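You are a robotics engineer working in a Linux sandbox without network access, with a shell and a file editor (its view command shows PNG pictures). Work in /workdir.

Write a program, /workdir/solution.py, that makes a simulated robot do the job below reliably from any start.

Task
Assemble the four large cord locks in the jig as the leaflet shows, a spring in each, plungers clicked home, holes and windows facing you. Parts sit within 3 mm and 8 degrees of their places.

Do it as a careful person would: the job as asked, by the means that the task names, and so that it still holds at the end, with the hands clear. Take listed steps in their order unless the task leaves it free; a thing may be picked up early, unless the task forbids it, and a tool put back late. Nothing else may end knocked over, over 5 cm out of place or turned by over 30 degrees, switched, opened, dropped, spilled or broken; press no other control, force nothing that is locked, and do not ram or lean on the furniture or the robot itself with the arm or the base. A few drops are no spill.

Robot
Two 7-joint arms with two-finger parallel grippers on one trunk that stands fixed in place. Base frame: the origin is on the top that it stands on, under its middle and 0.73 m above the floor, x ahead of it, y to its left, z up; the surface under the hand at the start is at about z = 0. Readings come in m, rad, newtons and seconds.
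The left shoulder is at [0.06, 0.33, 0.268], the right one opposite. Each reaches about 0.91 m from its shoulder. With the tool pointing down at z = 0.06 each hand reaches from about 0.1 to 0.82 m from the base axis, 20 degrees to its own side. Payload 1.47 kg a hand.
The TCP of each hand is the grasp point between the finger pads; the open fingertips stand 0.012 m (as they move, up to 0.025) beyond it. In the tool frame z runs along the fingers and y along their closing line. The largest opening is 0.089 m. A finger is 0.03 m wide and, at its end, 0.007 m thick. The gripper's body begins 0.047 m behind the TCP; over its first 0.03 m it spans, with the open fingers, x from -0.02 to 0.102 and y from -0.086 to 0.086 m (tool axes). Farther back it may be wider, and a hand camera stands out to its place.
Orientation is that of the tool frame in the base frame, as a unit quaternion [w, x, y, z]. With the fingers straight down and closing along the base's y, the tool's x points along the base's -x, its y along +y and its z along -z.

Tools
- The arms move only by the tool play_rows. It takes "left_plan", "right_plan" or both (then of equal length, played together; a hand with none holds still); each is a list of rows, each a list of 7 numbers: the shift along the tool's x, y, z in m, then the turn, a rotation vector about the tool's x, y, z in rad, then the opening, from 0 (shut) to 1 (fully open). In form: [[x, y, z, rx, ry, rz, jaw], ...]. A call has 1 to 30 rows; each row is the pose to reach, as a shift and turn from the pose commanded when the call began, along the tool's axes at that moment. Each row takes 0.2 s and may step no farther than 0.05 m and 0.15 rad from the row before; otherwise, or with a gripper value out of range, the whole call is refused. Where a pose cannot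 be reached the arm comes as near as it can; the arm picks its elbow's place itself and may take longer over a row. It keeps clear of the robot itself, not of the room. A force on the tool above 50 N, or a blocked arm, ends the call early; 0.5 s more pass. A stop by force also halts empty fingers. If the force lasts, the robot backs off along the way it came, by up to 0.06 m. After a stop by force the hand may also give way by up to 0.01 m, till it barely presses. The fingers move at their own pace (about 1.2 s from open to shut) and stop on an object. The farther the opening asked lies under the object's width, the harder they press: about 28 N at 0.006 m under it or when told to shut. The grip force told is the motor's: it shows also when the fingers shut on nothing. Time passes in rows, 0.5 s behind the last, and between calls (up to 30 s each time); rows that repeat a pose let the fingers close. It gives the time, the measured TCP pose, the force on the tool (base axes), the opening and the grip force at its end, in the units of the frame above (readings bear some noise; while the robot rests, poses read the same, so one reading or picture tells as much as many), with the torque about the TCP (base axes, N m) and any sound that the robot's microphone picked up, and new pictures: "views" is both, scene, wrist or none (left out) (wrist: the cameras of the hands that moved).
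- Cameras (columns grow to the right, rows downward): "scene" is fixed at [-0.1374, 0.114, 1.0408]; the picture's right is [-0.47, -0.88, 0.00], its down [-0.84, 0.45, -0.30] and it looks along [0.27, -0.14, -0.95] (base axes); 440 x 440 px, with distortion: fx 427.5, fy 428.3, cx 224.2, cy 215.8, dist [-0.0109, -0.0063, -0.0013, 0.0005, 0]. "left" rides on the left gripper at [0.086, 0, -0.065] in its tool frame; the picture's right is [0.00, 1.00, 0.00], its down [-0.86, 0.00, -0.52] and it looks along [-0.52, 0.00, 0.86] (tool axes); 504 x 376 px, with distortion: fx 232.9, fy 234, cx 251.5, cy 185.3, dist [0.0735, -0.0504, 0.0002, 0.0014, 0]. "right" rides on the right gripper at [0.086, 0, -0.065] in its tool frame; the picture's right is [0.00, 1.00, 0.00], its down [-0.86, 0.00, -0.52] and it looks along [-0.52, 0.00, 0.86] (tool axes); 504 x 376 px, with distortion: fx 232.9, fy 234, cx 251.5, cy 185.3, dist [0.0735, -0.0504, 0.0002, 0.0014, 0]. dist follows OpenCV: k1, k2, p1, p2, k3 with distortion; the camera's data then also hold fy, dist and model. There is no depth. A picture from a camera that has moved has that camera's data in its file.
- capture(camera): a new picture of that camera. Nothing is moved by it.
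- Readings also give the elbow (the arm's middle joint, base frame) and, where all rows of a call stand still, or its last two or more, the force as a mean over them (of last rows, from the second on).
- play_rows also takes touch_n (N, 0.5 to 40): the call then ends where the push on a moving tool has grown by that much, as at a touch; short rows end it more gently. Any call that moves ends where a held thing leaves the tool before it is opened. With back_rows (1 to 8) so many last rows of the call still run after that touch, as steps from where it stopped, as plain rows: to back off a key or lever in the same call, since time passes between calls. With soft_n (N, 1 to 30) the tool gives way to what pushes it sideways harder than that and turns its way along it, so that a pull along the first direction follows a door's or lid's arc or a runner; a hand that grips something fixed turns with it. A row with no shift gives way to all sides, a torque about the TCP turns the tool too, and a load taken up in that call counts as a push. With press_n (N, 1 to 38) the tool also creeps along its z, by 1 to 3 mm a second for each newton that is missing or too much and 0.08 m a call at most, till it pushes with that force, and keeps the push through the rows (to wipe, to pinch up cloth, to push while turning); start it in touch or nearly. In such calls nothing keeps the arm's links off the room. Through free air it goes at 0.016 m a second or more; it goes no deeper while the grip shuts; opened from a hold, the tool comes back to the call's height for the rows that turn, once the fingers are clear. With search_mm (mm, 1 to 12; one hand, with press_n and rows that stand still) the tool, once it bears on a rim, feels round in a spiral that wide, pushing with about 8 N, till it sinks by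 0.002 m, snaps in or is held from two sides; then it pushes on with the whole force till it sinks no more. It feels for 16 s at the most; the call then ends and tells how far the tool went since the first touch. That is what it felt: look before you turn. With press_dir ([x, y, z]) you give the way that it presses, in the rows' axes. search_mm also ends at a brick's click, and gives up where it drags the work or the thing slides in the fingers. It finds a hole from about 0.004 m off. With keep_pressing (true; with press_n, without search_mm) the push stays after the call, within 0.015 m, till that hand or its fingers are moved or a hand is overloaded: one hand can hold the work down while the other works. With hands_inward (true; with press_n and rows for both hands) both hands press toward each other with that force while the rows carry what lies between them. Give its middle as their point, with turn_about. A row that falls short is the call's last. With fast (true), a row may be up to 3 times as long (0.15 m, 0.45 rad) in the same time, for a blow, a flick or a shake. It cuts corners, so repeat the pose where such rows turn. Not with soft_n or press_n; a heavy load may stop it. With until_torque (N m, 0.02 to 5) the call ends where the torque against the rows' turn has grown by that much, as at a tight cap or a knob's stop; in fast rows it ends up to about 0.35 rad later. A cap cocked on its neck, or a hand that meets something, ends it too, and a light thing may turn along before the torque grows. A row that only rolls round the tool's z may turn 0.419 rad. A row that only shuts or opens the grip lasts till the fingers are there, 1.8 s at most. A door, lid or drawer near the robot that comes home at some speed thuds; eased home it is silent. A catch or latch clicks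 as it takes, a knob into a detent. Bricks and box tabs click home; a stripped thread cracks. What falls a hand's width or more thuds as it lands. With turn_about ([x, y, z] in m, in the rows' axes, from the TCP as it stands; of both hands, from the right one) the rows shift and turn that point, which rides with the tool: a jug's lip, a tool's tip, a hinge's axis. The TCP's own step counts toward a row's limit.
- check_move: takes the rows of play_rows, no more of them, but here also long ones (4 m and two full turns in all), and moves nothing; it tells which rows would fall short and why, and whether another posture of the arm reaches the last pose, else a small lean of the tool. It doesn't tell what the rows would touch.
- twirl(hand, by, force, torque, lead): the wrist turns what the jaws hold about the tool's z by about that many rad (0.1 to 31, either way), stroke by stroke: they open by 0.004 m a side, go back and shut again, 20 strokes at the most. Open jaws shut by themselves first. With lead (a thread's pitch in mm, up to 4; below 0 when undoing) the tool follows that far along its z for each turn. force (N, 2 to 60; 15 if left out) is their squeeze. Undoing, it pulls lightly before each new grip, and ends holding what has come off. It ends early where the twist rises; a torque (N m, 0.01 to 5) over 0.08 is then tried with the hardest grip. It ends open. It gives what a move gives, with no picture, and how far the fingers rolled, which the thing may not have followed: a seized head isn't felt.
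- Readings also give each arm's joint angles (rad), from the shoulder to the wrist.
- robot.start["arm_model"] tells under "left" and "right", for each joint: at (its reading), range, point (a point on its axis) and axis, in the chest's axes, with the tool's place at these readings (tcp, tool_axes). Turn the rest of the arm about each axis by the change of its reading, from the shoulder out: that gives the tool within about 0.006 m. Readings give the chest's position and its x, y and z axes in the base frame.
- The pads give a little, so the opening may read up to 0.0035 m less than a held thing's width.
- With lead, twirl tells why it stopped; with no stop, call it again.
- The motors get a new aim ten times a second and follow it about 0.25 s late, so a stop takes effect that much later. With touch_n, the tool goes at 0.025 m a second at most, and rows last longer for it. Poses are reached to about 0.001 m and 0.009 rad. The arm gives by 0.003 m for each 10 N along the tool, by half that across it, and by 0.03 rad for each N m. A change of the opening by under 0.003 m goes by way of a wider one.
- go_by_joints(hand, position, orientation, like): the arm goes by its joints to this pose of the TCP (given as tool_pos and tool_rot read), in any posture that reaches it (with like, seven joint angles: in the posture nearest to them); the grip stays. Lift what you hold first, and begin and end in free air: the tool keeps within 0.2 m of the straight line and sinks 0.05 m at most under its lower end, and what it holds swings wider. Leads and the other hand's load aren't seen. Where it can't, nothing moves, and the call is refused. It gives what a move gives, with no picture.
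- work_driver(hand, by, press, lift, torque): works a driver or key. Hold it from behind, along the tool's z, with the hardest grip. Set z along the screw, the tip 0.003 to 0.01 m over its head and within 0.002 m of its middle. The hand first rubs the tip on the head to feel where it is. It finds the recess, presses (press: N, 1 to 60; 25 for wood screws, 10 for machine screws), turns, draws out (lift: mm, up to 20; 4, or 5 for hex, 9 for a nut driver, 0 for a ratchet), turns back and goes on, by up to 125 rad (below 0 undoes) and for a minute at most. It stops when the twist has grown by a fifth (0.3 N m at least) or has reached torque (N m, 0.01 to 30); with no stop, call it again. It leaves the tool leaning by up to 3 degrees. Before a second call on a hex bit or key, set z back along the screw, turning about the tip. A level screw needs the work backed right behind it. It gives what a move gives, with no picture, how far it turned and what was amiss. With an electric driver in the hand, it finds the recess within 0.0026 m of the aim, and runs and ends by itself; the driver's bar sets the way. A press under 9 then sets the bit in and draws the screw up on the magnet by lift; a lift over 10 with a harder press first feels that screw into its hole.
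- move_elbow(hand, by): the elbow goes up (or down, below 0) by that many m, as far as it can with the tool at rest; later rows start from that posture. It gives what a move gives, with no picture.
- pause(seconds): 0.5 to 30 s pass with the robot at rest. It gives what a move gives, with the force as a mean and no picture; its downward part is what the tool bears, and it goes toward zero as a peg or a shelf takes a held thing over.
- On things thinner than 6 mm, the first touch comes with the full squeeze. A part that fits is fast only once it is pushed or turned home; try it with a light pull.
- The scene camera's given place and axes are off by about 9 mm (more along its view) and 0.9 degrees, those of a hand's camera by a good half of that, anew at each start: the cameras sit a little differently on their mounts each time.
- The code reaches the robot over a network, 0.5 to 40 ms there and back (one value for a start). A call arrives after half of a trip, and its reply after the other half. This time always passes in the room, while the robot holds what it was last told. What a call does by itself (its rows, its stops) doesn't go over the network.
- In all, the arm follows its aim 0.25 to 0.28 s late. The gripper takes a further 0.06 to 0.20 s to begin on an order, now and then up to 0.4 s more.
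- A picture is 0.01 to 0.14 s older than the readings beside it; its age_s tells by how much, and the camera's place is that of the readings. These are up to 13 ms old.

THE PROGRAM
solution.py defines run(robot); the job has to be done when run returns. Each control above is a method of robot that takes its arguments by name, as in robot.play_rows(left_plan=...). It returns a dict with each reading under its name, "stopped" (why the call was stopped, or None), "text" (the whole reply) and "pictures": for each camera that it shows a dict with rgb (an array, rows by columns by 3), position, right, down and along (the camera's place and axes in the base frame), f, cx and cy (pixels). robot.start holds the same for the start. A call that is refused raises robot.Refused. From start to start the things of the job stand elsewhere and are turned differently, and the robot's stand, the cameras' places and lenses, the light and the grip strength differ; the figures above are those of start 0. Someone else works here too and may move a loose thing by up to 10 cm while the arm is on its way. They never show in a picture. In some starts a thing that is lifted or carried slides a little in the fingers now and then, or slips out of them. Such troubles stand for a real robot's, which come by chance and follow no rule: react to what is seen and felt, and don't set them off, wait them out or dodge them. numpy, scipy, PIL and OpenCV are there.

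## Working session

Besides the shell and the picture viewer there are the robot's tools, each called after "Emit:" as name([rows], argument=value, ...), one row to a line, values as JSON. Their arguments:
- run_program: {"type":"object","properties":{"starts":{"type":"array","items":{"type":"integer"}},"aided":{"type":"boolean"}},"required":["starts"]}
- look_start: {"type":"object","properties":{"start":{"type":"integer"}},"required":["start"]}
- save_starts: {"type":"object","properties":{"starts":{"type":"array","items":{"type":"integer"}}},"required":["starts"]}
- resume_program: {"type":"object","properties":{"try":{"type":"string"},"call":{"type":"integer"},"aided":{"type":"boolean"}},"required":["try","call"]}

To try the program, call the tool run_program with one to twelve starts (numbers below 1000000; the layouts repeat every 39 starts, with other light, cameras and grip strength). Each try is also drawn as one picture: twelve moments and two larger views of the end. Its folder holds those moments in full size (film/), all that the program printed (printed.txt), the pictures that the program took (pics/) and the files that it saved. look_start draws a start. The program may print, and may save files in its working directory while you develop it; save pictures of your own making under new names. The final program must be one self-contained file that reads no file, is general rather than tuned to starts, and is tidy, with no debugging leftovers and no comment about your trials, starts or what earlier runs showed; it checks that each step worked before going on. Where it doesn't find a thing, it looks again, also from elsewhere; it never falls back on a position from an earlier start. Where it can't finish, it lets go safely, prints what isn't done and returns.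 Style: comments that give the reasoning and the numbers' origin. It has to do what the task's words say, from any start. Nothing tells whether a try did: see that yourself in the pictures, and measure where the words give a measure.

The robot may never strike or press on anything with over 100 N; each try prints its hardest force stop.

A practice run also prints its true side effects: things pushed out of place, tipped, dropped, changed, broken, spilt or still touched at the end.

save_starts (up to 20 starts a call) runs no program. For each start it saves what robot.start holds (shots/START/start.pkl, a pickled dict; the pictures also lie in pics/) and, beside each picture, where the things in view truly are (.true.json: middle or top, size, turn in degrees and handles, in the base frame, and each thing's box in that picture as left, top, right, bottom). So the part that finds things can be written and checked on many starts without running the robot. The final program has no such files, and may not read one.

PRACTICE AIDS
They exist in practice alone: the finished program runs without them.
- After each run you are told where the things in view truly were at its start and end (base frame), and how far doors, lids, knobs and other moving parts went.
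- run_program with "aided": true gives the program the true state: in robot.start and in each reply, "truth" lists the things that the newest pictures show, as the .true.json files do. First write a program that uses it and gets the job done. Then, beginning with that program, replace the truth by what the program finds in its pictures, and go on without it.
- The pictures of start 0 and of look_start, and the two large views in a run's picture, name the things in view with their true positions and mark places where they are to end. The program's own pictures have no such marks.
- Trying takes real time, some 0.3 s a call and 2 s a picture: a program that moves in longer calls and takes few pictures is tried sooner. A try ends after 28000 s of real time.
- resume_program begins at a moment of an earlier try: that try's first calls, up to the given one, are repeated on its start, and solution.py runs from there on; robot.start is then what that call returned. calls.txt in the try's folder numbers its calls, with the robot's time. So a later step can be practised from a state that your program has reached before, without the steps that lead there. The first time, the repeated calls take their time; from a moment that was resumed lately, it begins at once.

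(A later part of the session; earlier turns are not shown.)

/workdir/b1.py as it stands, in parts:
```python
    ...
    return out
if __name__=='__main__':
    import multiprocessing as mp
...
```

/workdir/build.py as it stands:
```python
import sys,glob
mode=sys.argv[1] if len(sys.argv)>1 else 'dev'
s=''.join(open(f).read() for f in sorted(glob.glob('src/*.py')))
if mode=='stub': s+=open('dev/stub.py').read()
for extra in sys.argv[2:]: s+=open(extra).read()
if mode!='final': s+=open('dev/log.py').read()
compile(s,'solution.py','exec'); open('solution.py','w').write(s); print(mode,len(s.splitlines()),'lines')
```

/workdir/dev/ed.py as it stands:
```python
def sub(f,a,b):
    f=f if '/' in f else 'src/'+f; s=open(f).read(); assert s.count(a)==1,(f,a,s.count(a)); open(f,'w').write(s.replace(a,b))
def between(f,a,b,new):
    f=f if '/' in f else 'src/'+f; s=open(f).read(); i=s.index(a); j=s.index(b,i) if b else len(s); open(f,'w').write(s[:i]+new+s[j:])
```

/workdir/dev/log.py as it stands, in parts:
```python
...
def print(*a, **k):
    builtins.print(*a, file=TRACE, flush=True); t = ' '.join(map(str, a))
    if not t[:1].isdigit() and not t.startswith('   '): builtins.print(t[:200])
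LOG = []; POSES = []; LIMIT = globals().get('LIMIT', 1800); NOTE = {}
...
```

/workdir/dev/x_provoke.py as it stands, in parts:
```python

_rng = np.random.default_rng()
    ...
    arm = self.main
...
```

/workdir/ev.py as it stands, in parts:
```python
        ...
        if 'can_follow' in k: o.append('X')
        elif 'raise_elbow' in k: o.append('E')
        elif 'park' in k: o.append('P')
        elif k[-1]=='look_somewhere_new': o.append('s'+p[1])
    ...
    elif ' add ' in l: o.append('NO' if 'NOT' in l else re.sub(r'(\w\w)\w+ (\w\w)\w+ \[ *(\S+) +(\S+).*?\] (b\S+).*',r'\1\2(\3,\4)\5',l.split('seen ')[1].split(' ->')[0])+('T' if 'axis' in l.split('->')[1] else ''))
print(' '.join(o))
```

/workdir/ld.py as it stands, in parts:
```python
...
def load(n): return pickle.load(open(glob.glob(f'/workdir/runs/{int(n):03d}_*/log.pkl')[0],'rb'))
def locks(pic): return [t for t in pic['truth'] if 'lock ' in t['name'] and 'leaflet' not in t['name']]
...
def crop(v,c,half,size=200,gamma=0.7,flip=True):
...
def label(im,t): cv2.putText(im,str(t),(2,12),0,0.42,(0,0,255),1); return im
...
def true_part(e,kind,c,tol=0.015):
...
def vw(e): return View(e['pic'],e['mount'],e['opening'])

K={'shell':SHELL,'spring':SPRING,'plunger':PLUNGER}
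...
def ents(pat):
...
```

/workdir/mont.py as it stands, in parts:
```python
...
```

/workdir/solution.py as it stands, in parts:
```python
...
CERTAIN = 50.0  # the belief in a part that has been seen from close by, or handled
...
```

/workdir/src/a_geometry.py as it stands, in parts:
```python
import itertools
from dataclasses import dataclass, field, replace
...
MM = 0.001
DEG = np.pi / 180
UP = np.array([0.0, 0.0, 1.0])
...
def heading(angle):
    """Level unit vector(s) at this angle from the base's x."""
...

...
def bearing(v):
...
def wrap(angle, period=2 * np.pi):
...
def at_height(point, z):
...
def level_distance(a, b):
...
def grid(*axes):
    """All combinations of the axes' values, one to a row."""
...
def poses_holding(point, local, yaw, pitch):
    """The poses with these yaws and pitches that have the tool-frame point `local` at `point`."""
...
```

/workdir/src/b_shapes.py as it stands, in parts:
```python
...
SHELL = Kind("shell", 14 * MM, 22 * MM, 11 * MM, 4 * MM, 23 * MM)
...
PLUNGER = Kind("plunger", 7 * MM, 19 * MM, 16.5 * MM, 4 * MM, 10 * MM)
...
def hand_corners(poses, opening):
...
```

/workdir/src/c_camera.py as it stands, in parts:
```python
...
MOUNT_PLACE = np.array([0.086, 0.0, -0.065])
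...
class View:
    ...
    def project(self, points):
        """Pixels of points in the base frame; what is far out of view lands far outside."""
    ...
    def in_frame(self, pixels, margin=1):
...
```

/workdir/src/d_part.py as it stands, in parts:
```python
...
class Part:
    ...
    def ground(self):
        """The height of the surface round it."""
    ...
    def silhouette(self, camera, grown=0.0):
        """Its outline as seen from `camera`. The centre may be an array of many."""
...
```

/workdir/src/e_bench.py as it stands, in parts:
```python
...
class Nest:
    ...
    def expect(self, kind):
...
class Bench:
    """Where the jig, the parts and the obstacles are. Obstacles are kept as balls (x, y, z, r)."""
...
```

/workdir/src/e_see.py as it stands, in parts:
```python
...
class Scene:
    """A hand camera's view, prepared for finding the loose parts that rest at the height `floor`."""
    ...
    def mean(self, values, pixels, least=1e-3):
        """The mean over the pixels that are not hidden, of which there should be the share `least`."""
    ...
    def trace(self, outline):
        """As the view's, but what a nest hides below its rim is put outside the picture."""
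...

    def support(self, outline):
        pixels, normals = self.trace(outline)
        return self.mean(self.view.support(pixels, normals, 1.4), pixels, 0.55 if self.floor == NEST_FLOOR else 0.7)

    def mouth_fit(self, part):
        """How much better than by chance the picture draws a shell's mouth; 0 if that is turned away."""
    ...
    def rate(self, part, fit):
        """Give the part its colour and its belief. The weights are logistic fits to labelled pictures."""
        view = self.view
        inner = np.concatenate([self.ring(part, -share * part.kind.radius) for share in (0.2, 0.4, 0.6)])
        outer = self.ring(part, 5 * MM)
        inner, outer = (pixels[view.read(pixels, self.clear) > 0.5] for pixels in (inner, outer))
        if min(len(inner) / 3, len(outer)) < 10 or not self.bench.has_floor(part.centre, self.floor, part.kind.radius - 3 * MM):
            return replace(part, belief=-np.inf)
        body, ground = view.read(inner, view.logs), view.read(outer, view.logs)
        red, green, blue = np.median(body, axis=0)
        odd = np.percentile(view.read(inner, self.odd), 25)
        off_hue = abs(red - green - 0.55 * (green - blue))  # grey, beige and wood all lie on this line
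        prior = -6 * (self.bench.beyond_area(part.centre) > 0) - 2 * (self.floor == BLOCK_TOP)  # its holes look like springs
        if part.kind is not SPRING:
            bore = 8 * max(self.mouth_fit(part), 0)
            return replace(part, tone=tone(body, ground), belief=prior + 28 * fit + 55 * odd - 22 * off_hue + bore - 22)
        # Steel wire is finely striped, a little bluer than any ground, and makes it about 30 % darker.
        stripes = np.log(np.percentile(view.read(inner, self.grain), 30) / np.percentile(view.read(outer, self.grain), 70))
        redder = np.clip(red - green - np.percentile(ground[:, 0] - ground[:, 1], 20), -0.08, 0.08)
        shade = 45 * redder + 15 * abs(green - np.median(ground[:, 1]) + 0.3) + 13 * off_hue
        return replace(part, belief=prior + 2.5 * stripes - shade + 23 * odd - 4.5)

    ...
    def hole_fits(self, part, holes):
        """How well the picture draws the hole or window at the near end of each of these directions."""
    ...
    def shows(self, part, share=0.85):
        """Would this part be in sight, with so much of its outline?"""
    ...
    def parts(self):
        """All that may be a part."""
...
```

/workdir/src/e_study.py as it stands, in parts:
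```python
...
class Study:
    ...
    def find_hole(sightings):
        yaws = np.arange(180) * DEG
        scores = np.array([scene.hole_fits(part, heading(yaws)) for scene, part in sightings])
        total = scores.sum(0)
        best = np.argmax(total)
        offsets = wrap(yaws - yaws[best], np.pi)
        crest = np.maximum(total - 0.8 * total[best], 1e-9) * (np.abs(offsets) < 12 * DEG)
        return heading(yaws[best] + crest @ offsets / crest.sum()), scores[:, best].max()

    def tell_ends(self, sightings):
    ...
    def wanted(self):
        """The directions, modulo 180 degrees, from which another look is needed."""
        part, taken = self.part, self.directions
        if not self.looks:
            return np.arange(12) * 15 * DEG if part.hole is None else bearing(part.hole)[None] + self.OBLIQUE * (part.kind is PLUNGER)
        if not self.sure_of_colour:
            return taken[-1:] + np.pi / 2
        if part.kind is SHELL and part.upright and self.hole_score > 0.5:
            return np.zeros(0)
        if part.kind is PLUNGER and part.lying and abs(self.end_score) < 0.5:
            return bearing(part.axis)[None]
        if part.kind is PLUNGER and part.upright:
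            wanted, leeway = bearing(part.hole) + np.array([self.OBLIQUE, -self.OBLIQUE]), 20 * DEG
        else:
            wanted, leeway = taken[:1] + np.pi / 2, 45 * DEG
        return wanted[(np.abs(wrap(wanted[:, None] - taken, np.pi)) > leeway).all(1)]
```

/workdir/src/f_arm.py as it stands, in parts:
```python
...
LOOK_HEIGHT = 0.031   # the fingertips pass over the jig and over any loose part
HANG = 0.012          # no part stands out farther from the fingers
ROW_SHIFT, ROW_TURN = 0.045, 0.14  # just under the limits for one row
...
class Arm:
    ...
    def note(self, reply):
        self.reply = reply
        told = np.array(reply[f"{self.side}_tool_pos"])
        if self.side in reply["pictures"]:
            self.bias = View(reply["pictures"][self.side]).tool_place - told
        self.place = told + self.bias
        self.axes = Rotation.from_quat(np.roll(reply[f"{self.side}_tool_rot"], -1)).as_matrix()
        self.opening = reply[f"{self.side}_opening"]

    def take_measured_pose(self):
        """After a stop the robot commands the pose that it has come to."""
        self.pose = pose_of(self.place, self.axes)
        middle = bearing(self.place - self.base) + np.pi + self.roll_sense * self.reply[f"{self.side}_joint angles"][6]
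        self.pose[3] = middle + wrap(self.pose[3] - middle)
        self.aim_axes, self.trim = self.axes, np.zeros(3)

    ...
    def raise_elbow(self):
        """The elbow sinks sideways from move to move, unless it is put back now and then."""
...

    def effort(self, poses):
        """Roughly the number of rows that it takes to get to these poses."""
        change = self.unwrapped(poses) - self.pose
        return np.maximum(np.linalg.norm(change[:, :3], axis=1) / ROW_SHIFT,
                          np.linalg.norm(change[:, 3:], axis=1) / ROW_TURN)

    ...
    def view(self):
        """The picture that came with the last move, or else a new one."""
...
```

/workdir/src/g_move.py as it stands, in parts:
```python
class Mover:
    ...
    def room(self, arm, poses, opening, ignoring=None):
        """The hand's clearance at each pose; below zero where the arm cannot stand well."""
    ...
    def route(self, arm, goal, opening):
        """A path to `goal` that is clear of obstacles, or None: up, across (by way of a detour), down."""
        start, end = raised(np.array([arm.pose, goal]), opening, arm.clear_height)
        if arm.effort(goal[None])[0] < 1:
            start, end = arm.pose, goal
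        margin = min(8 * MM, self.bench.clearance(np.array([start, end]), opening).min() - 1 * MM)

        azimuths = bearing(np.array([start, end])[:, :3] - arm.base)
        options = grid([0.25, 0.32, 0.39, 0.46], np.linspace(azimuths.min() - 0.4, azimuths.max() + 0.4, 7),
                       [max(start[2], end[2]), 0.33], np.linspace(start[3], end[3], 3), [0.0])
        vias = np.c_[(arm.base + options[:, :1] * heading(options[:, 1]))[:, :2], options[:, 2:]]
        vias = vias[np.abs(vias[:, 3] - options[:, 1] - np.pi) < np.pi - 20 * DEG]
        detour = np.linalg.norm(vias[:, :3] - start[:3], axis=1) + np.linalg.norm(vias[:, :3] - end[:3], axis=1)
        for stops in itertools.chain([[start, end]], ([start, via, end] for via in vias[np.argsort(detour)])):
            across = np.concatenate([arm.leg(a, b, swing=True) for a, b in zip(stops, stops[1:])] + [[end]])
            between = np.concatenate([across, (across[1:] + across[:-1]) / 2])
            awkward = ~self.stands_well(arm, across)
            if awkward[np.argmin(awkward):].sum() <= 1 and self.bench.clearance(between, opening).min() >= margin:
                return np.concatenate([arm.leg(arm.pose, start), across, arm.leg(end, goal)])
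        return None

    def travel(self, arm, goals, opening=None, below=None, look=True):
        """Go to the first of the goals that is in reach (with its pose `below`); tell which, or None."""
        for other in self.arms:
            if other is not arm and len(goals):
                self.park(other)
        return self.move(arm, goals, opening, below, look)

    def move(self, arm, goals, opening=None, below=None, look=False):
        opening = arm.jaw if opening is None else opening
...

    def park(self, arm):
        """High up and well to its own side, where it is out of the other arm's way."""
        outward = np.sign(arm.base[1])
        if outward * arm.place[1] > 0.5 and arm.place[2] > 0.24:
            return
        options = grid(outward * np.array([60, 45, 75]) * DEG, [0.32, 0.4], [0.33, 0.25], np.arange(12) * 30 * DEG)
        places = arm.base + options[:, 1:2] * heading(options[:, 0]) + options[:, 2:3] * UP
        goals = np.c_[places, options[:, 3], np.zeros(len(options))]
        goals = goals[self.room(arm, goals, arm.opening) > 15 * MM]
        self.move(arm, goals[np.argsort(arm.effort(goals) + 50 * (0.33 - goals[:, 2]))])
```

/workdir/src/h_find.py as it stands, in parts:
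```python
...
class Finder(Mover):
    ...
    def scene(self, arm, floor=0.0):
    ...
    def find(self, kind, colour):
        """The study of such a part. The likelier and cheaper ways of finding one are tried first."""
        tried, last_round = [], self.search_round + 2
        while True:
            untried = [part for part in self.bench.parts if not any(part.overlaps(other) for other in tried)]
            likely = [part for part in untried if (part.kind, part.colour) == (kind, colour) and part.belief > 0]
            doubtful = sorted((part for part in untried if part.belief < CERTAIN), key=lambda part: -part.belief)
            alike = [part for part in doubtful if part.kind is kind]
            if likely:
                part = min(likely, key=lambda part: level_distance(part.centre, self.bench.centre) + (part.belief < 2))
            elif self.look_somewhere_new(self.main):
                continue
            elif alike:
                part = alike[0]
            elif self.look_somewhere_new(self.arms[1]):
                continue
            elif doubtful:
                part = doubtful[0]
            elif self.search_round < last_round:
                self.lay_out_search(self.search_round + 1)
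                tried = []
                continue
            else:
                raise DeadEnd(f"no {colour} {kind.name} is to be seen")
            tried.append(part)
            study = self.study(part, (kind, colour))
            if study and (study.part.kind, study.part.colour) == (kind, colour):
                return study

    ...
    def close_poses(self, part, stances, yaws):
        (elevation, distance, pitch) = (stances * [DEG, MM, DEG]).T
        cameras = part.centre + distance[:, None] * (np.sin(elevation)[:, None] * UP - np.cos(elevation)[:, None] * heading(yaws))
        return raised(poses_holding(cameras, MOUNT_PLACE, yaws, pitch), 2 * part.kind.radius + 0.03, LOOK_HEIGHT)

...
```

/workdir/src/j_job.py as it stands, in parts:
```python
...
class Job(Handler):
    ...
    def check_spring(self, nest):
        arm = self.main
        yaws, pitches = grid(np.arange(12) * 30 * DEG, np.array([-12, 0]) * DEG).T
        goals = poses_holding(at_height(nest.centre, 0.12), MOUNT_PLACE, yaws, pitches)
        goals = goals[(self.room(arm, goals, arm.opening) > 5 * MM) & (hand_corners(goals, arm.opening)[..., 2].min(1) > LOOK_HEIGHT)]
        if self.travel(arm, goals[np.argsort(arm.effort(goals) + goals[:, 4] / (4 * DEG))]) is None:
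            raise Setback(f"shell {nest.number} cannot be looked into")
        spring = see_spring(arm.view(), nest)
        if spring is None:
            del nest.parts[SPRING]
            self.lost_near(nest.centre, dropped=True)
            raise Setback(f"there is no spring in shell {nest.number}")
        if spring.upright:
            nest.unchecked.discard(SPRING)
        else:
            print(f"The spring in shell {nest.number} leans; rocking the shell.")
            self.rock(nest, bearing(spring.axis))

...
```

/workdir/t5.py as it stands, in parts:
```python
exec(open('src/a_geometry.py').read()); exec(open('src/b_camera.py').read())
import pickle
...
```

```bash
cd /workdir; python - <<'E'
import sys; sys.path.insert(0,'dev')
from ed import *
f='e_study.py'
sub(f,'''        scores = np.array([scene.hole_fits(part, heading(yaws)) for scene, part in sightings])
        total = scores.sum(0)
        best = np.argmax(total)
        offsets = wrap(yaws - yaws[best], np.pi)
        crest = np.maximum(total - 0.8 * total[best], 1e-9) * (np.abs(offsets) < 12 * DEG)
        return heading(yaws[best] + crest @ offsets / crest.sum()), scores[:, best].max()
''','''        scores = np.array([scene.hole_fits(part, heading(yaws)) for scene, part in sightings])
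        total = (np.maximum(scores, 0) ** 3).sum(0) ** (1 / 3)  # one plain sight of it outweighs several faint ones
        best = np.argmax(total)
        offsets = wrap(yaws - yaws[best], np.pi)
        crest = np.maximum(total - 0.8 * total[best], 1e-9) * (np.abs(offsets) < 12 * DEG)
        return heading(yaws[best] + crest @ offsets / crest.sum()), total[best]
''')
between(f,'''        if not self.sure_of_colour:''','''        if part.kind is PLUNGER and part.lying and''','''        if part.belief < CERTAIN or not self.sure_of_colour:
            return taken[-1:] + np.pi / 2
        if part.kind is SHELL and part.upright:
            if self.hole_score > 0.58:  # shading and highlights give up to 0.45
                return np.zeros(0)
            return bearing(part.hole)[None] if self.hole_score > 0.42 else taken[-1:] + 70 * DEG
''')
f='h_find.py'
sub(f,"2 * part.kind.radius + 0.03, LOOK_HEIGHT)","2 * part.kind.radius + 0.03, part.floor + LOOK_HEIGHT)")
sub(f,'''                tried = []
                continue''','''                tried = []
                for part in self.bench.parts:
                    part.belief = min(part.belief, 6)
                continue''')
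sub('j_job.py','''        goals = poses_holding(at_height(nest.centre, 0.12), MOUNT_PLACE, yaws, pitches)
        goals = goals[(self.room(arm, goals, arm.opening) > 5 * MM) & (hand_corners(goals, arm.opening)[..., 2].min(1) > LOOK_HEIGHT)]
''','''        goals = poses_holding(at_height(nest.centre, 0.12), MOUNT_PLACE, yaws, pitches)
        goals[:, 2] += np.maximum(LOOK_HEIGHT - hand_corners(goals, arm.opening)[..., 2].min(1), 0)
        goals = goals[self.room(arm, goals, arm.opening) > 5 * MM]
''')
f='f_arm.py'
sub(f,'''        self.opening = reply[f"{self.side}_opening"]
''','''        self.opening, self.joints = reply[f"{self.side}_opening"], np.array(reply[f"{self.side}_joint angles"])
''')
sub(f,'''self.reply[f"{self.side}_joint angles"][6]''','self.joints[6]')
sub(f,'''    def effort(self''','''    def unwind_shoulder(self):
        """Turn joints 1 and 3 back against each other. With the elbow over the shoulder the hand stays put."""
        like = [wrap(self.joints[0] + self.joints[2]), 0, 0, *self.joints[3:]]
        with contextlib.suppress(self.robot.Refused):
            self.note(self.robot.go_by_joints(hand=self.side, position=self.reply[f"{self.side}_tool_pos"],
                                              orientation=self.reply[f"{self.side}_tool_rot"], like=like))
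            self.take_measured_pose()

    def effort(self''')
sub('a_geometry.py','import itertools','import contextlib\nimport itertools')
f='g_move.py'
sub(f,'''                self.park(other)
''','''                self.park(other)
        if len(goals) and abs(arm.joints[2]) > 100 * DEG and not arm.held:
            self.unwind(arm)
''')
between(f,'''    def park(self, arm):''','''        goals = goals[self.room(arm, goals, arm.opening) > 15''','''    def move_high(self, arm, azimuths, radii, heights):
        options = grid(azimuths, radii, heights, np.arange(12) * 30 * DEG)
        places = arm.base + options[:, 1:2] * heading(options[:, 0]) + options[:, 2:3] * UP
        goals = np.c_[places, options[:, 3], np.zeros(len(options))]
''')
sub(f,'''        self.move(arm, goals[np.argsort(arm.effort(goals) + 50 * (0.33 - goals[:, 2]))])
''','''        return self.move(arm, goals[np.argsort(arm.effort(goals) + 50 * (HIGH - goals[:, 2]))]) is not None

    def unwind(self, arm):
        """Joints 1 and 3 wind up as the elbow passes over the shoulder, till their limits force it down sideways."""
        if self.move_high(arm, np.arange(-60, 61, 15) * DEG, [0.425], [HIGH]):
            arm.raise_elbow()
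            arm.unwind_shoulder()

    def park(self, arm):
        """High up and well to its own side, where it is out of the other arm's way."""
        outward = np.sign(arm.base[1])
        if outward * arm.place[1] < 0.5 or arm.place[2] < 0.24:
            self.move_high(arm, outward * np.array([60, 45, 75]) * DEG, [0.32, 0.4], [HIGH, 0.25])
''')
sub(f,"[max(start[2], end[2]), 0.33]","[max(start[2], end[2]), HIGH]")
sub('f_arm.py','''HANG = 0.012 ''','''HIGH = 0.33           # the fingertips pass over the leaflet and the stock
HANG = 0.012 ''')
E
cat dev/ed.py; sed -n '/def wanted/,$p' src/e_study.py; python - <<'E'
from ld import *
ims=[]
for c,kind in (((0.302,0.293,0.0035),'spring'),((0.252,0.587,0.011),'shell'),((0.403,0.307,0.01),'plunger')):
    c=np.array(c); row=[]
    for r,i,e in ents('020_start60'):
        v=vw(e)
        if np.linalg.norm(v.place-c)<0.19 and v.in_frame(v.project(c),10) and true_part(e,kind,c) and len(row)<9: row.append(label(crop(v,c,.028,155),f"{i}{e['tag'][-5:]}"))
    ims.append(np.hstack(row+[0*row[0]]*(9-len(row))))
cv2.imwrite('v/a.png',np.vstack(ims))
E
```

```text
def sub(f,a,b):
    f=f if '/' in f else 'src/'+f; s=open(f).read(); assert s.count(a)==1,(f,a,s.count(a)); open(f,'w').write(s.replace(a,b))
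def between(f,a,b,new):
    f=f if '/' in f else 'src/'+f; s=open(f).read(); i=s.index(a); j=s.index(b,i) if b else len(s); open(f,'w').write(s[:i]+new+s[j:])
    def wanted(self):
        """The directions, modulo 180 degrees, from which another look is needed."""
        part, taken = self.part, self.directions
        if not self.looks:
            return np.arange(12) * 15 * DEG if part.hole is None else bearing(part.hole)[None] + self.OBLIQUE * (part.kind is PLUNGER)
        if part.belief < CERTAIN or not self.sure_of_colour:
            return taken[-1:] + np.pi / 2
        if part.kind is SHELL and part.upright:
            if self.hole_score > 0.58:  # shading and highlights give up to 0.45
                return np.zeros(0)
            return bearing(part.hole)[None] if self.hole_score > 0.42 else taken[-1:] + 70 * DEG
        if part.kind is PLUNGER and part.lying and abs(self.end_score) < 0.5:
            return bearing(part.axis)[None]
        if part.kind is PLUNGER and part.upright:
            wanted, leeway = bearing(part.hole) + np.array([self.OBLIQUE, -self.OBLIQUE]), 20 * DEG
        else:
            wanted, leeway = taken[:1] + np.pi / 2, 45 * DEG
        return wanted[(np.abs(wrap(wanted[:, None] - taken, np.pi)) > leeway).all(1)]
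```

View /workdir/v/a.png

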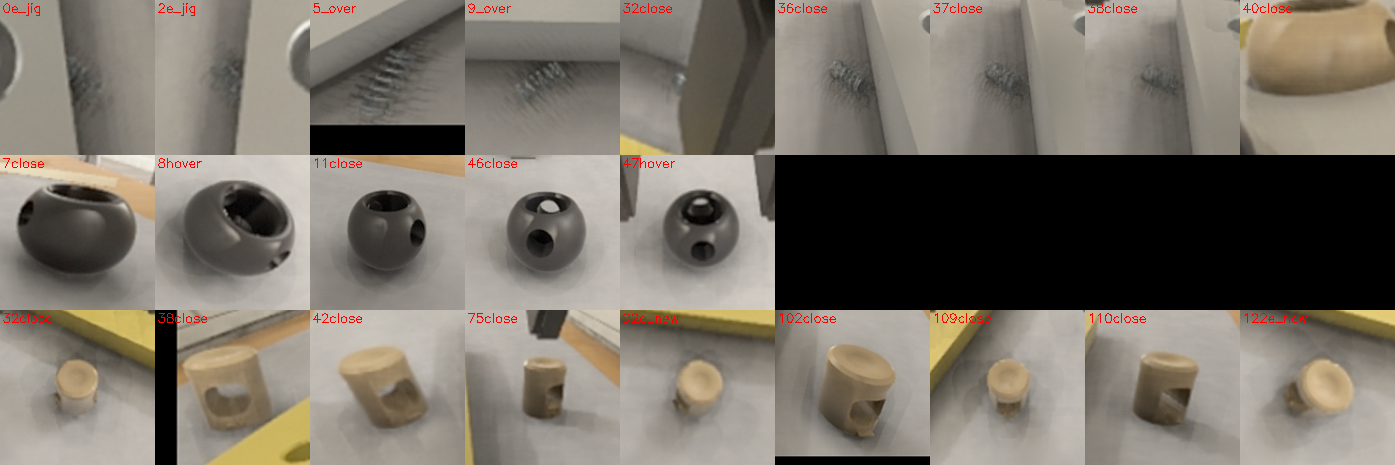

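```bash
cd /workdir; while pgrep -f b1.py >/dev/null; do sleep 5; done; cat b1.out; cat > b2.py <<'E'
from ld import *
from scipy.optimize import minimize
R=pickle.load(open('bel.pkl','rb'))
def fit(S,names,lam=0.002,show=True):
    X=np.array([[e[n] for n in names]+[1] for e in S]); y=np.array([2*e['y']-1 for e in S]); sd=X[:,:-1].std(0)+1e-9
    w=minimize(lambda w:np.logaddexp(0,-y*(X@w)).sum()+0.05*((w[:-1]*sd)**2).sum(),np.zeros(X.shape[1])).x; s=X@w
    if show: rep(S,s,f"{names} {w.round(1)}")
    return s
def rep(S,s,t):
    y=np.array([e['y'] for e in S]); near=np.array([e['px']<np.log(.65) for e in S])
    print(t,'\n    FN(<0)',(s[y]<0).sum(),'FP(>0)',(s[~y]>0).sum(),'FP(>3)',(s[~y]>3).sum(),'FP(>-4)',(s[~y]>-4).sum(),'pos',np.percentile(s[y],[0,2,10,50]).round(1),'near',np.percentile(s[y&near],[0,2,10,50]).round(1),'loss',np.logaddexp(0,-(2*y-1)*s).sum().round(0))
if __name__=='__main__':
  for kind in K:
    S=[e for e in R if e['kind']==kind and (e['on'] is None or K[e['on']].radius<=K[kind].radius)]
    print(kind,len(S),sum(e['y'] for e in S)); rep(S,np.array([e['belief'] for e in S]),'now')
    for n in {'shell':[['fit','odd','hue','mouth'],['fit','odd','hue','mouth','px'],['fit','fine','odd','hue','mouth','px','oout','tone']],
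              'plunger':[['fit','odd','hue'],['fit','odd','hue','px'],['fit','odd50','hue','px','oout'],['fit','fine','odd','hue','px','oout','tone']],
              'spring':[['stripes','redder','shade','hue','odd'],['stripes','redder','shade','hue','odd','fit'],['stripes','redder','shade','hue','odd','fit','px','oout']]}[kind]: fit(S,n)
E
python b2.py
```

```text
3123

real	9m52.695s
user	16m26.514s
sys	0m19.249s
shell 981 149
now 
    FN(<0) 5 FP(>0) 18 FP(>3) 14 FP(>-4) 81 pos [-5.2 -2.1  2.9  9. ] near [-2.5  2.4  5.3  9.7] loss 194.0
['fit', 'odd', 'hue', 'mouth'] [ 12.9  -6.1 -19.5   5.8  -7.9] 
    FN(<0) 15 FP(>0) 13 FP(>3) 6 FP(>-4) 160 pos [-5.4 -2.5  0.2  2.7] near [-2.5 -1.7  0.8  2.8] loss 93.0
['fit', 'odd', 'hue', 'mouth', 'px'] [ 13.1  -3.6 -21.3   5.6   0.6  -8. ] 
    FN(<0) 14 FP(>0) 13 FP(>3) 4 FP(>-4) 157 pos [-5.3 -2.5  0.1  2.7] near [-2.7 -1.7  0.7  2.7] loss 92.0
['fit', 'fine', 'odd', 'hue', 'mouth', 'px', 'oout', 'tone'] [  4.2   9.2 -15.2 -22.2   5.    3.4  66.6   0.9 -10.7] 
    FN(<0) 14 FP(>0) 12 FP(>3) 6 FP(>-4) 131 pos [-2.8 -1.7  0.2  3. ] near [-1.2 -0.4  0.8  2.9] loss 76.0
spring 1069 227
now 
    FN(<0) 18 FP(>0) 12 FP(>3) 6 FP(>-4) 120 pos [-9.3 -1.3  0.5  4.2] near [-1.  -0.4  0.6  5. ] loss 101.0
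['stripes', 'redder', 'shade', 'hue', 'odd'] [  2.5 -39.6  -9.5 -11.   17.   -4.2] 
    FN(<0) 18 FP(>0) 11 FP(>3) 6 FP(>-4) 151 pos [-8.4 -1.3  0.6  3.8] near [-1.  -0.7  0.6  4.5] loss 98.0
['stripes', 'redder', 'shade', 'hue', 'odd', 'fit'] [  1.1 -35.6  -8.1   0.2  13.1   4.2  -6.9] 
    FN(<0) 17 FP(>0) 13 FP(>3) 5 FP(>-4) 139 pos [-7.8 -1.1  0.6  4. ] near [-1.4 -0.9  0.4  4.3] loss 88.0
['stripes', 'redder', 'shade', 'hue', 'odd', 'fit', 'px', 'oout'] [  1.2 -35.2  -8.   -0.1  10.6   4.4   0.1   7.3  -7.4] 
    FN(<0) 17 FP(>0) 14 FP(>3) 6 FP(>-4) 136 pos [-7.3 -1.   0.6  3.9] near [-1.3 -0.9  0.6  4.3] loss 88.0
plunger 1073 280
now 
    FN(<0) 16 FP(>0) 20 FP(>3) 8 FP(>-4) 46 pos [-11.7  -2.1   1.5   7. ] near [-4.2 -2.   2.   8. ] loss 116.0
['fit', 'odd', 'hue'] [ 18.1  27.1 -19.2 -12.9] 
    FN(<0) 15 FP(>0) 15 FP(>3) 4 FP(>-4) 144 pos [-6.7 -1.4  1.1  4.3] near [-2.8 -1.5  1.3  4.8] loss 95.0
['fit', 'odd', 'hue', 'px'] [ 17.1  31.5 -19.5   1.2 -12.6] 
    FN(<0) 17 FP(>0) 15 FP(>3) 4 FP(>-4) 137 pos [-6.4 -1.4  1.   4.3] near [-3.6 -1.7  1.1  4.5] loss 94.0
['fit', 'odd50', 'hue', 'px', 'oout'] [ 19.1  18.  -17.9   1.1   8.4 -13.4] 
    FN(<0) 19 FP(>0) 15 FP(>3) 4 FP(>-4) 152 pos [-6.1 -1.5  0.9  4.1] near [-3.4 -1.8  0.8  4.4] loss 100.0
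['fit', 'fine', 'odd', 'hue', 'px', 'oout', 'tone'] [ -5.7  22.7  34.7 -21.5   0.8  -1.8   1.5 -11.9] 
    FN(<0) 13 FP(>0) 10 FP(>3) 3 FP(>-4) 132 pos [-6.  -0.9  1.3  4.7] near [-4.6 -2.2  0.9  5.1] loss 78.0
```

```bash
cd /workdir; cat > b3.py <<'E'
from b2 import *
rows=[]
for kind,n in (('shell',['fine','hue','mouth','px']),('plunger',['fine','odd','hue']),('spring',['stripes','redder','shade','odd','fit'])):
    S=[e for e in R if e['kind']==kind and (e['on'] is None or K[e['on']].radius<=K[kind].radius)]
    s=fit(S,n); y=np.array([e['y'] for e in S])
    for sel in (np.argsort(np.where(y,s,99))[:18],np.argsort(np.where(~y,-s,99))[:18]):
        ims=[]
        for i in sel:
            im=cv2.resize(S[i]['crop'],(78,78)); cv2.putText(im,f"{s[i]:.1f} {S[i]['belief']:.0f}",(1,10),0,0.36,(0,0,255),1);cv2.putText(im,f"{S[i]['run'][1:3]}/{S[i]['run'][-2:]}",(1,75),0,0.33,(255,0,0),1); ims.append(im)
        rows.append(np.hstack(ims))
cv2.imwrite('v/a.png',np.vstack(rows))
E
python b3.py
```

```text
['fine', 'hue', 'mouth', 'px'] [ 12.8 -22.2   4.3   0.7  -7.1] 
    FN(<0) 12 FP(>0) 12 FP(>3) 4 FP(>-4) 159 pos [-4.1 -1.8  0.3  2.6] near [-2.6 -1.3  0.8  2.5] loss 89.0
['fine', 'odd', 'hue'] [ 18.6  27.3 -19.8 -11.9] 
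    FN(<0) 15 FP(>0) 12 FP(>3) 4 FP(>-4) 126 pos [-5.9 -1.4  1.2  4.7] near [-4.  -1.8  1.2  5.2] loss 82.0
['stripes', 'redder', 'shade', 'odd', 'fit'] [  1.1 -35.6  -8.1  13.1   4.2  -6.9] 
    FN(<0) 17 FP(>0) 13 FP(>3) 5 FP(>-4) 139 pos [-7.8 -1.1  0.6  4. ] near [-1.4 -0.9  0.4  4.3] loss 88.0
```

View /workdir/v/a.png

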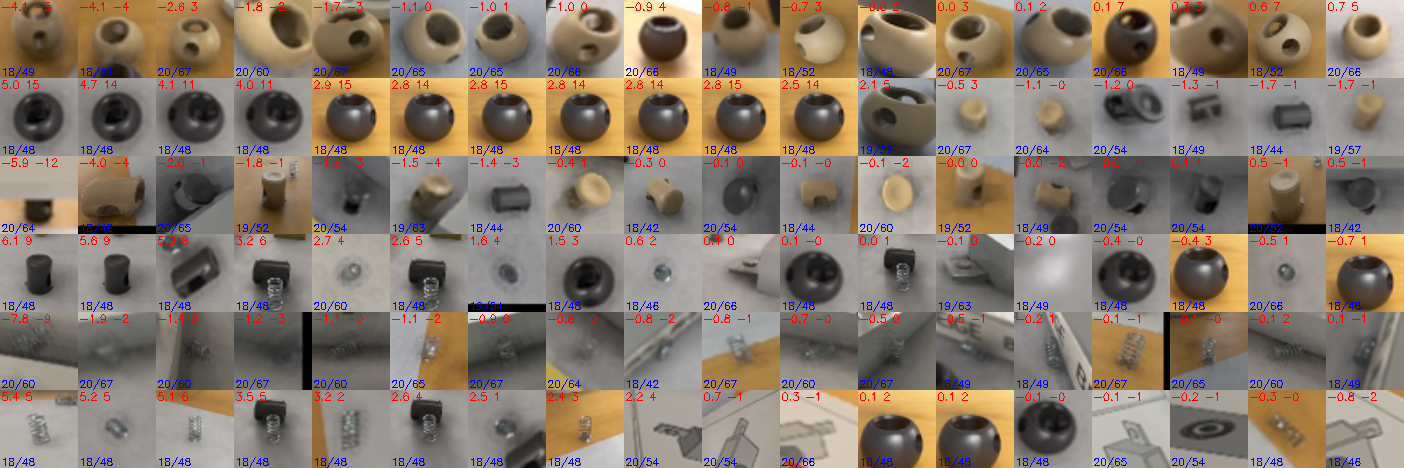

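```bash
cd /workdir; cat > b4.py <<'E'
from b2 import *
R[:]=[e for e in R if e['run']!='018_start48']
for kind in K:
    S=[e for e in R if e['kind']==kind and (e['on'] is None or K[e['on']].radius<=K[kind].radius)]
    print(kind,len(S),sum(e['y'] for e in S)); rep(S,np.array([e['belief'] for e in S]),'now')
    for n in {'shell':[['fit','odd','hue','mouth'],['fine','odd','hue','mouth'],['fine','odd','hue','mouth','px']],
              'plunger':[['fit','odd','hue'],['fine','odd','hue']],
              'spring':[['stripes','redder','shade','odd','fit'],['redder','shade','odd','fit']]}[kind]: fit(S,n)
S=[e for e in R if e['kind']!='spring' and (e['on'] is None or K[e['on']].radius<=K[e['kind']].radius)]
for e in S: e['sh']=float(e['kind']=='shell')
fit(S,['fine','odd','hue','mouth','sh']); fit(S,['fine','odd','hue','mouth'])
E
python b4.py
```

```text
shell 937 142
now 
    FN(<0) 5 FP(>0) 6 FP(>3) 2 FP(>-4) 67 pos [-5.2 -2.2  3.   9. ] near [-2.5  2.6  5.4  9.4] loss 38.0
['fit', 'odd', 'hue', 'mouth'] [ 23.6  38.2 -15.5   4.4 -18.2] 
    FN(<0) 8 FP(>0) 4 FP(>3) 0 FP(>-4) 69 pos [-5.  -2.2  1.6  5.9] near [-2.6  1.5  3.3  6.5] loss 34.0
['fine', 'odd', 'hue', 'mouth'] [ 28.6  42.5  -4.7  -0.4 -18.7] 
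    FN(<0) 8 FP(>0) 1 FP(>3) 1 FP(>-4) 50 pos [-4.4 -0.4  2.4  7.3] near [-0.3  1.9  4.   7.6] loss 25.0
['fine', 'odd', 'hue', 'mouth', 'px'] [ 28.7  50.2  -7.4  -0.5   1.1 -19.3] 
    FN(<0) 7 FP(>0) 2 FP(>3) 1 FP(>-4) 52 pos [-4.1 -0.6  2.5  7.2] near [-0.8  1.4  3.7  7.2] loss 25.0
spring 1031 224
now 
    FN(<0) 18 FP(>0) 2 FP(>3) 1 FP(>-4) 107 pos [-9.3 -1.3  0.4  4.2] near [-1.  -0.4  0.6  5. ] loss 63.0
['stripes', 'redder', 'shade', 'odd', 'fit'] [  1.7 -56.9 -13.3  27.5   5.4  -9.8] 
    FN(<0) 10 FP(>0) 5 FP(>3) 1 FP(>-4) 76 pos [-10.6  -0.4   1.8   7.1] near [-0.6  0.   1.6  7.7] loss 45.0
['redder', 'shade', 'odd', 'fit'] [-55.1 -13.   29.8   7.9 -11.4] 
    FN(<0) 11 FP(>0) 6 FP(>3) 0 FP(>-4) 79 pos [-9.  -1.   1.8  6.4] near [-1.9 -1.   1.2  6.5] loss 49.0
plunger 1031 275
now 
    FN(<0) 16 FP(>0) 8 FP(>3) 2 FP(>-4) 29 pos [-11.7  -2.1   1.4   6.9] near [-4.2 -2.   1.4  7.7] loss 67.0
['fit', 'odd', 'hue'] [ 20.2  47.1  -8.5 -16.3] 
    FN(<0) 8 FP(>0) 9 FP(>3) 2 FP(>-4) 83 pos [-8.5 -1.   1.8  5.9] near [-2.2 -0.9  1.5  6.6] loss 57.0
['fine', 'odd', 'hue'] [ 21.8  46.8 -14.  -15.3] 
    FN(<0) 7 FP(>0) 8 FP(>3) 1 FP(>-4) 76 pos [-7.6 -0.3  2.4  6.6] near [-3.6 -0.3  2.2  7.6] loss 44.0
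['fine', 'odd', 'hue', 'mouth', 'sh'] [ 24.5  46.1 -12.8   1.1  -0.7 -16.4] 
    FN(<0) 15 FP(>0) 9 FP(>3) 2 FP(>-4) 136 pos [-7.9 -0.8  2.5  7. ] near [-4.1 -0.3  3.8  7.7] loss 71.0
['fine', 'odd', 'hue', 'mouth'] [ 25.   47.9 -12.   -0.1 -17.2] 
    FN(<0) 13 FP(>0) 9 FP(>3) 2 FP(>-4) 137 pos [-8.4 -0.6  2.4  7.1] near [-4.4 -0.   3.7  7.6] loss 71.0
```

```bash
cd /workdir; cat > e1.py <<'E'
# recall / false alarms of Scene.parts on a sample of pictures
from ld import *
def work(run):
    out=[]; rng=np.random.default_rng(2)
    for r,i,e in ents(run):
        if e['held'] or rng.random()>0.12: continue
        v=vw(e); b=Bench(*e['jig']); T=locks(e['pic'])
        for n in b.nests:
            for t in T:
                if level_distance(t['centre'],n.centre)<0.01: n.expect(K[t['name'].split()[-1]])
        t0=time.time(); s=Scene(v,b); P=s.parts(); out.append(('t',time.time()-t0,r,i)); used=set()
        for t in T:
            kind=K[t['name'].split()[-1]]; c=np.array(t['centre'])
            m=[p for p in P if level_distance(p.centre,c)<0.012]; used|=set(m)
            if c[2]<0.016 and s.shows(Part(kind,c)): out.append((kind.name,max([p.belief if p.kind is kind else -8 for p in m],default=-9),r,i))
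        out+=[('false',p.belief,r,i) for p in P if p not in used]
    return out
if __name__=='__main__':
    import multiprocessing as mp
    runs=[r for r in sorted(os.listdir('runs')) if r[:3] in ('019','020')]
    cv2.setNumThreads(1)
    with mp.Pool(2) as p: R=sum(p.map(work,runs,chunksize=1),[])
    for k in K: b=np.array([x[1] for x in R if x[0]==k]); print(k,len(b),'missed',(b==-9).sum(),'wrong kind',(b==-8).sum(),'doubtful',((b>-8)&(b<=0)).sum(),'median',np.median(b).round(1))
    b=np.array([x[1] for x in R if x[0]=='false']); T=[x[1] for x in R if x[0]=='t']; print('pictures',len(T),'s each',np.mean(T).round(2),'false',len(b),'>0',(b>0).sum(),'>3',[x[1:] for x in R if x[0]=='false' and x[1]>3])
E
python e1.py | sed 's/np.float64//g'; python - <<'E'
import sys; sys.path.insert(0,'dev')
from ed import *
f='e_see.py'
sub(f,'''    def support(self, outline):
        pixels, normals = self.trace(outline)
        return self.mean(self.view.support(pixels, normals, 1.4)''','''    def support(self, outline, blur=1.4):
        pixels, normals = self.trace(outline)
        return self.mean(self.view.support(pixels, normals, blur)''')
sub(f,'''            bore = 8 * max(self.mouth_fit(part), 0)
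''','''            edges = 25 * self.support(part.silhouette(view.place), 0.7) + 3 * max(self.mouth_fit(part), 0)
''')
sub(f,"prior + 28 * fit + 55 * odd - 22 * off_hue + bore - 22","prior + edges + 47 * odd - 12 * off_hue - 17")
sub(f,"45 * redder + 15 * abs(green - np.median(ground[:, 1]) + 0.3) + 13 * off_hue","55 * redder + 13 * abs(green - np.median(ground[:, 1]) + 0.3) + 5 * off_hue")
sub(f,"prior + 2.5 * stripes - shade + 23 * odd - 4.5","prior + 5.4 * fit + 1.7 * stripes - shade + 27 * odd - 9.7")
E
python e1.py | sed 's/np.float64//g'
```

```text
shell 62 missed 3 wrong kind 1 doubtful 0 median 9.5
spring 133 missed 6 wrong kind 0 doubtful 15 median 3.4
plunger 126 missed 3 wrong kind 1 doubtful 2 median 6.9
pictures 247 s each 2.2 false 101 >0 3 >3 [((4.234097017668461), '020_start67', 87)]
Still running in the background as job /tmp/bash_jobs.1000/f9dac22fcf80 (pid 7813).
```

```bash
cd /workdir; tail -4 /tmp/bash_jobs.1000/f9dac22fcf80/stdout; python - <<'E'
import sys; sys.path.insert(0,'dev')
from ed import *
sub('dev/log.py',"    if not t[:1].isdigit() and not t.startswith('   '): builtins.print(t[:200])","    if not t[:1].isdigit() and not t.startswith('   ') and BRIEF.count(t) < 2: BRIEF.append(t); builtins.print(t[:200])")
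sub('./ev.py',"        elif 'park' in k","        elif 'unwind' in k: o.append('U')\n        elif 'park' in k")
sub('./ev.py',"        elif 'raise_elbow' in k: o.append('E')","        elif 'raise_elbow' in k: o.append('')")
sub('./ev.py',"print(' '.join(o))","t=re.sub(' +',' ',' '.join(o))\nfor w in ('sl','sr','c NO','X'): t=re.sub(r'(?:%s ){3,}'%w,lambda m:f'{w}*{m[0].count(w)} ',t)\nprint(t)")
E
python build.py dev dev/x_provoke.py
```

```text
shell 62 missed 3 wrong kind 0 doubtful 0 median 8.9
spring 133 missed 5 wrong kind 0 doubtful 9 median 6.1
plunger 126 missed 4 wrong kind 1 doubtful 1 median 7.2
pictures 247 s each 2.7 false 92 >0 5 >3 []
dev 2061 lines
```

Emit:
run_program(starts=[52,65], aided=true)

```text
start 52: the program ran to its end; ended at 1773 s after 710 calls; force stops 0; side effects: none; picture: runs/021_start52/film.png
truly, at the start (base frame, m): large lock shell middle [0.305, 0.669, 0.011], turned -66.0 degrees; large lock shell middle [0.244, 0.651, 0.011], turned -147.0 degrees; large lock shell middle [0.216, 0.775, 0.011], turned -165.0 degrees; large lock shell middle [0.411, 0.73, 0.011], turned -156.0 degrees; large lock plunger middle [0.167, 0.228, 0.01], turned 112.0 degrees; large lock plunger middle [0.068, 0.172, 0.01], turned -13.0 degrees; large lock plunger middle [0.222, 0.28, 0.01], turned 116.0 degrees; large lock plunger middle [0.321, 0.189, 0.01], turned 25.0 degrees; cord spool middle [0.505, 0.045, 0.038], turned -52.0 degrees; blue buckle body middle [0.326, 0.007, 0.006], turned -84.0 degrees; black buckle body middle [0.244, 0.008, 0.007], turned -82.0 degrees; cord spool middle [0.565, 0.12, 0.038], turned -104.0 degrees; yellow buckle body middle [0.244, 0.08, 0.006], turned -104.0 degrees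; cord spool middle [0.525, 0.2, 0.038], turned -160.0 degrees; buckle leaflet middle [0.504, -0.23, 0.133], turned -90.0 degrees; green buckle body middle [0.163, 0.083, 0.006], turned -95.0 degrees
truly, at the end (base frame, m): large lock shell middle [0.217, 0.545, 0.026], turned -93.0 degrees; large lock shell middle [0.216, 0.495, 0.026], turned 90.0 degrees; large lock shell middle [0.215, 0.444, 0.026], turned 92.0 degrees; large lock shell middle [0.214, 0.394, 0.026], turned 93.0 degrees; large lock plunger middle [0.217, 0.545, 0.037], turned 91.0 degrees; large lock plunger middle [0.214, 0.394, 0.037], turned 92.0 degrees; large lock plunger middle [0.215, 0.444, 0.037], turned 89.0 degrees; large lock plunger middle [0.216, 0.495, 0.037], turned 92.0 degrees; green buckle body middle [0.163, 0.083, 0.006], turned -95.0 degrees; red buckle body middle [0.153, 0.008, 0.006], turned -80.0 degrees; yellow buckle body middle [0.244, 0.08, 0.006], turned -104.0 degrees; black buckle body middle [0.244, 0.008, 0.007], turned -82.0 degrees; blue buckle body middle [0.326, 0.007, 0.006], turned -84.0 degrees
SPRING 1 upright [0]
Setback: the fingers met something beside the steel spring.
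SPRING 2 upright [0]
SPRING 3 upright [0]
SPRING 4 upright [0]
Setback: there is no plunger in shell 4.
Setback: the left arm was stopped on its way.
WATCHDOG

start 65: the program ran to its end; ended at 800 s after 321 calls; force stops 0; side effects: none; picture: runs/021_start65/film.png
truly, at the start (base frame, m): large lock shell middle [0.25, 0.522, 0.011], turned -102.0 degrees; large lock shell middle [0.339, 0.652, 0.011], turned -24.0 degrees; lock spring middle [0.275, 0.223, 0.007], turned 115.0 degrees; large lock shell middle [0.173, 0.522, 0.011], turned -15.0 degrees; large lock shell middle [0.413, 0.658, 0.011], turned 116.0 degrees; large lock plunger middle [0.119, 0.4, 0.01], turned -49.0 degrees; large lock plunger middle [0.3, 0.172, 0.01], turned -47.0 degrees; large lock plunger middle [0.351, 0.378, 0.01], turned -83.0 degrees; large lock plunger middle [0.36, 0.194, 0.01], turned 87.0 degrees; yellow buckle body middle [0.344, 0.08, 0.006], turned -104.0 degrees; black buckle body middle [0.344, 0.008, 0.007], turned -82.0 degrees; blue buckle body middle [0.426, 0.007, 0.006], turned -84.0 degrees; green buckle body middle [0.263, 0.083, 0.006], turned -95.0 degrees; red buckle body middle [0.253, 0.008, 0.006], turned -80.0 degrees; cord spool middle [0.605, 0.045, 0.038], turned -52.0 degrees; cord spool middle [0.625, 0.2, 0.038], turned -160.0 degrees
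truly, at the end (base frame, m): large lock shell middle [0.315, 0.446, 0.026], turned -90.0 degrees; large lock shell middle [0.316, 0.395, 0.026], turned -91.0 degrees; large lock shell middle [0.314, 0.495, 0.026], turned 90.0 degrees; lock spring middle [0.315, 0.446, 0.024], turned 70.0 degrees; large lock plunger middle [0.315, 0.446, 0.037], turned -90.0 degrees; large lock plunger middle [0.316, 0.395, 0.037], turned -92.0 degrees; large lock plunger middle [0.314, 0.495, 0.037], turned 89.0 degrees; cord lock leaflet middle [0.564, 0.463, 0.133], turned -90.0 degrees; stock carton middle [0.635, 0.753, 0.147], turned -85.0 degrees
SPRING 1 upright [0]
SPRING 2 upright [0]
SPRING 3 upright [0]
SPRING 4 upright [0]
```

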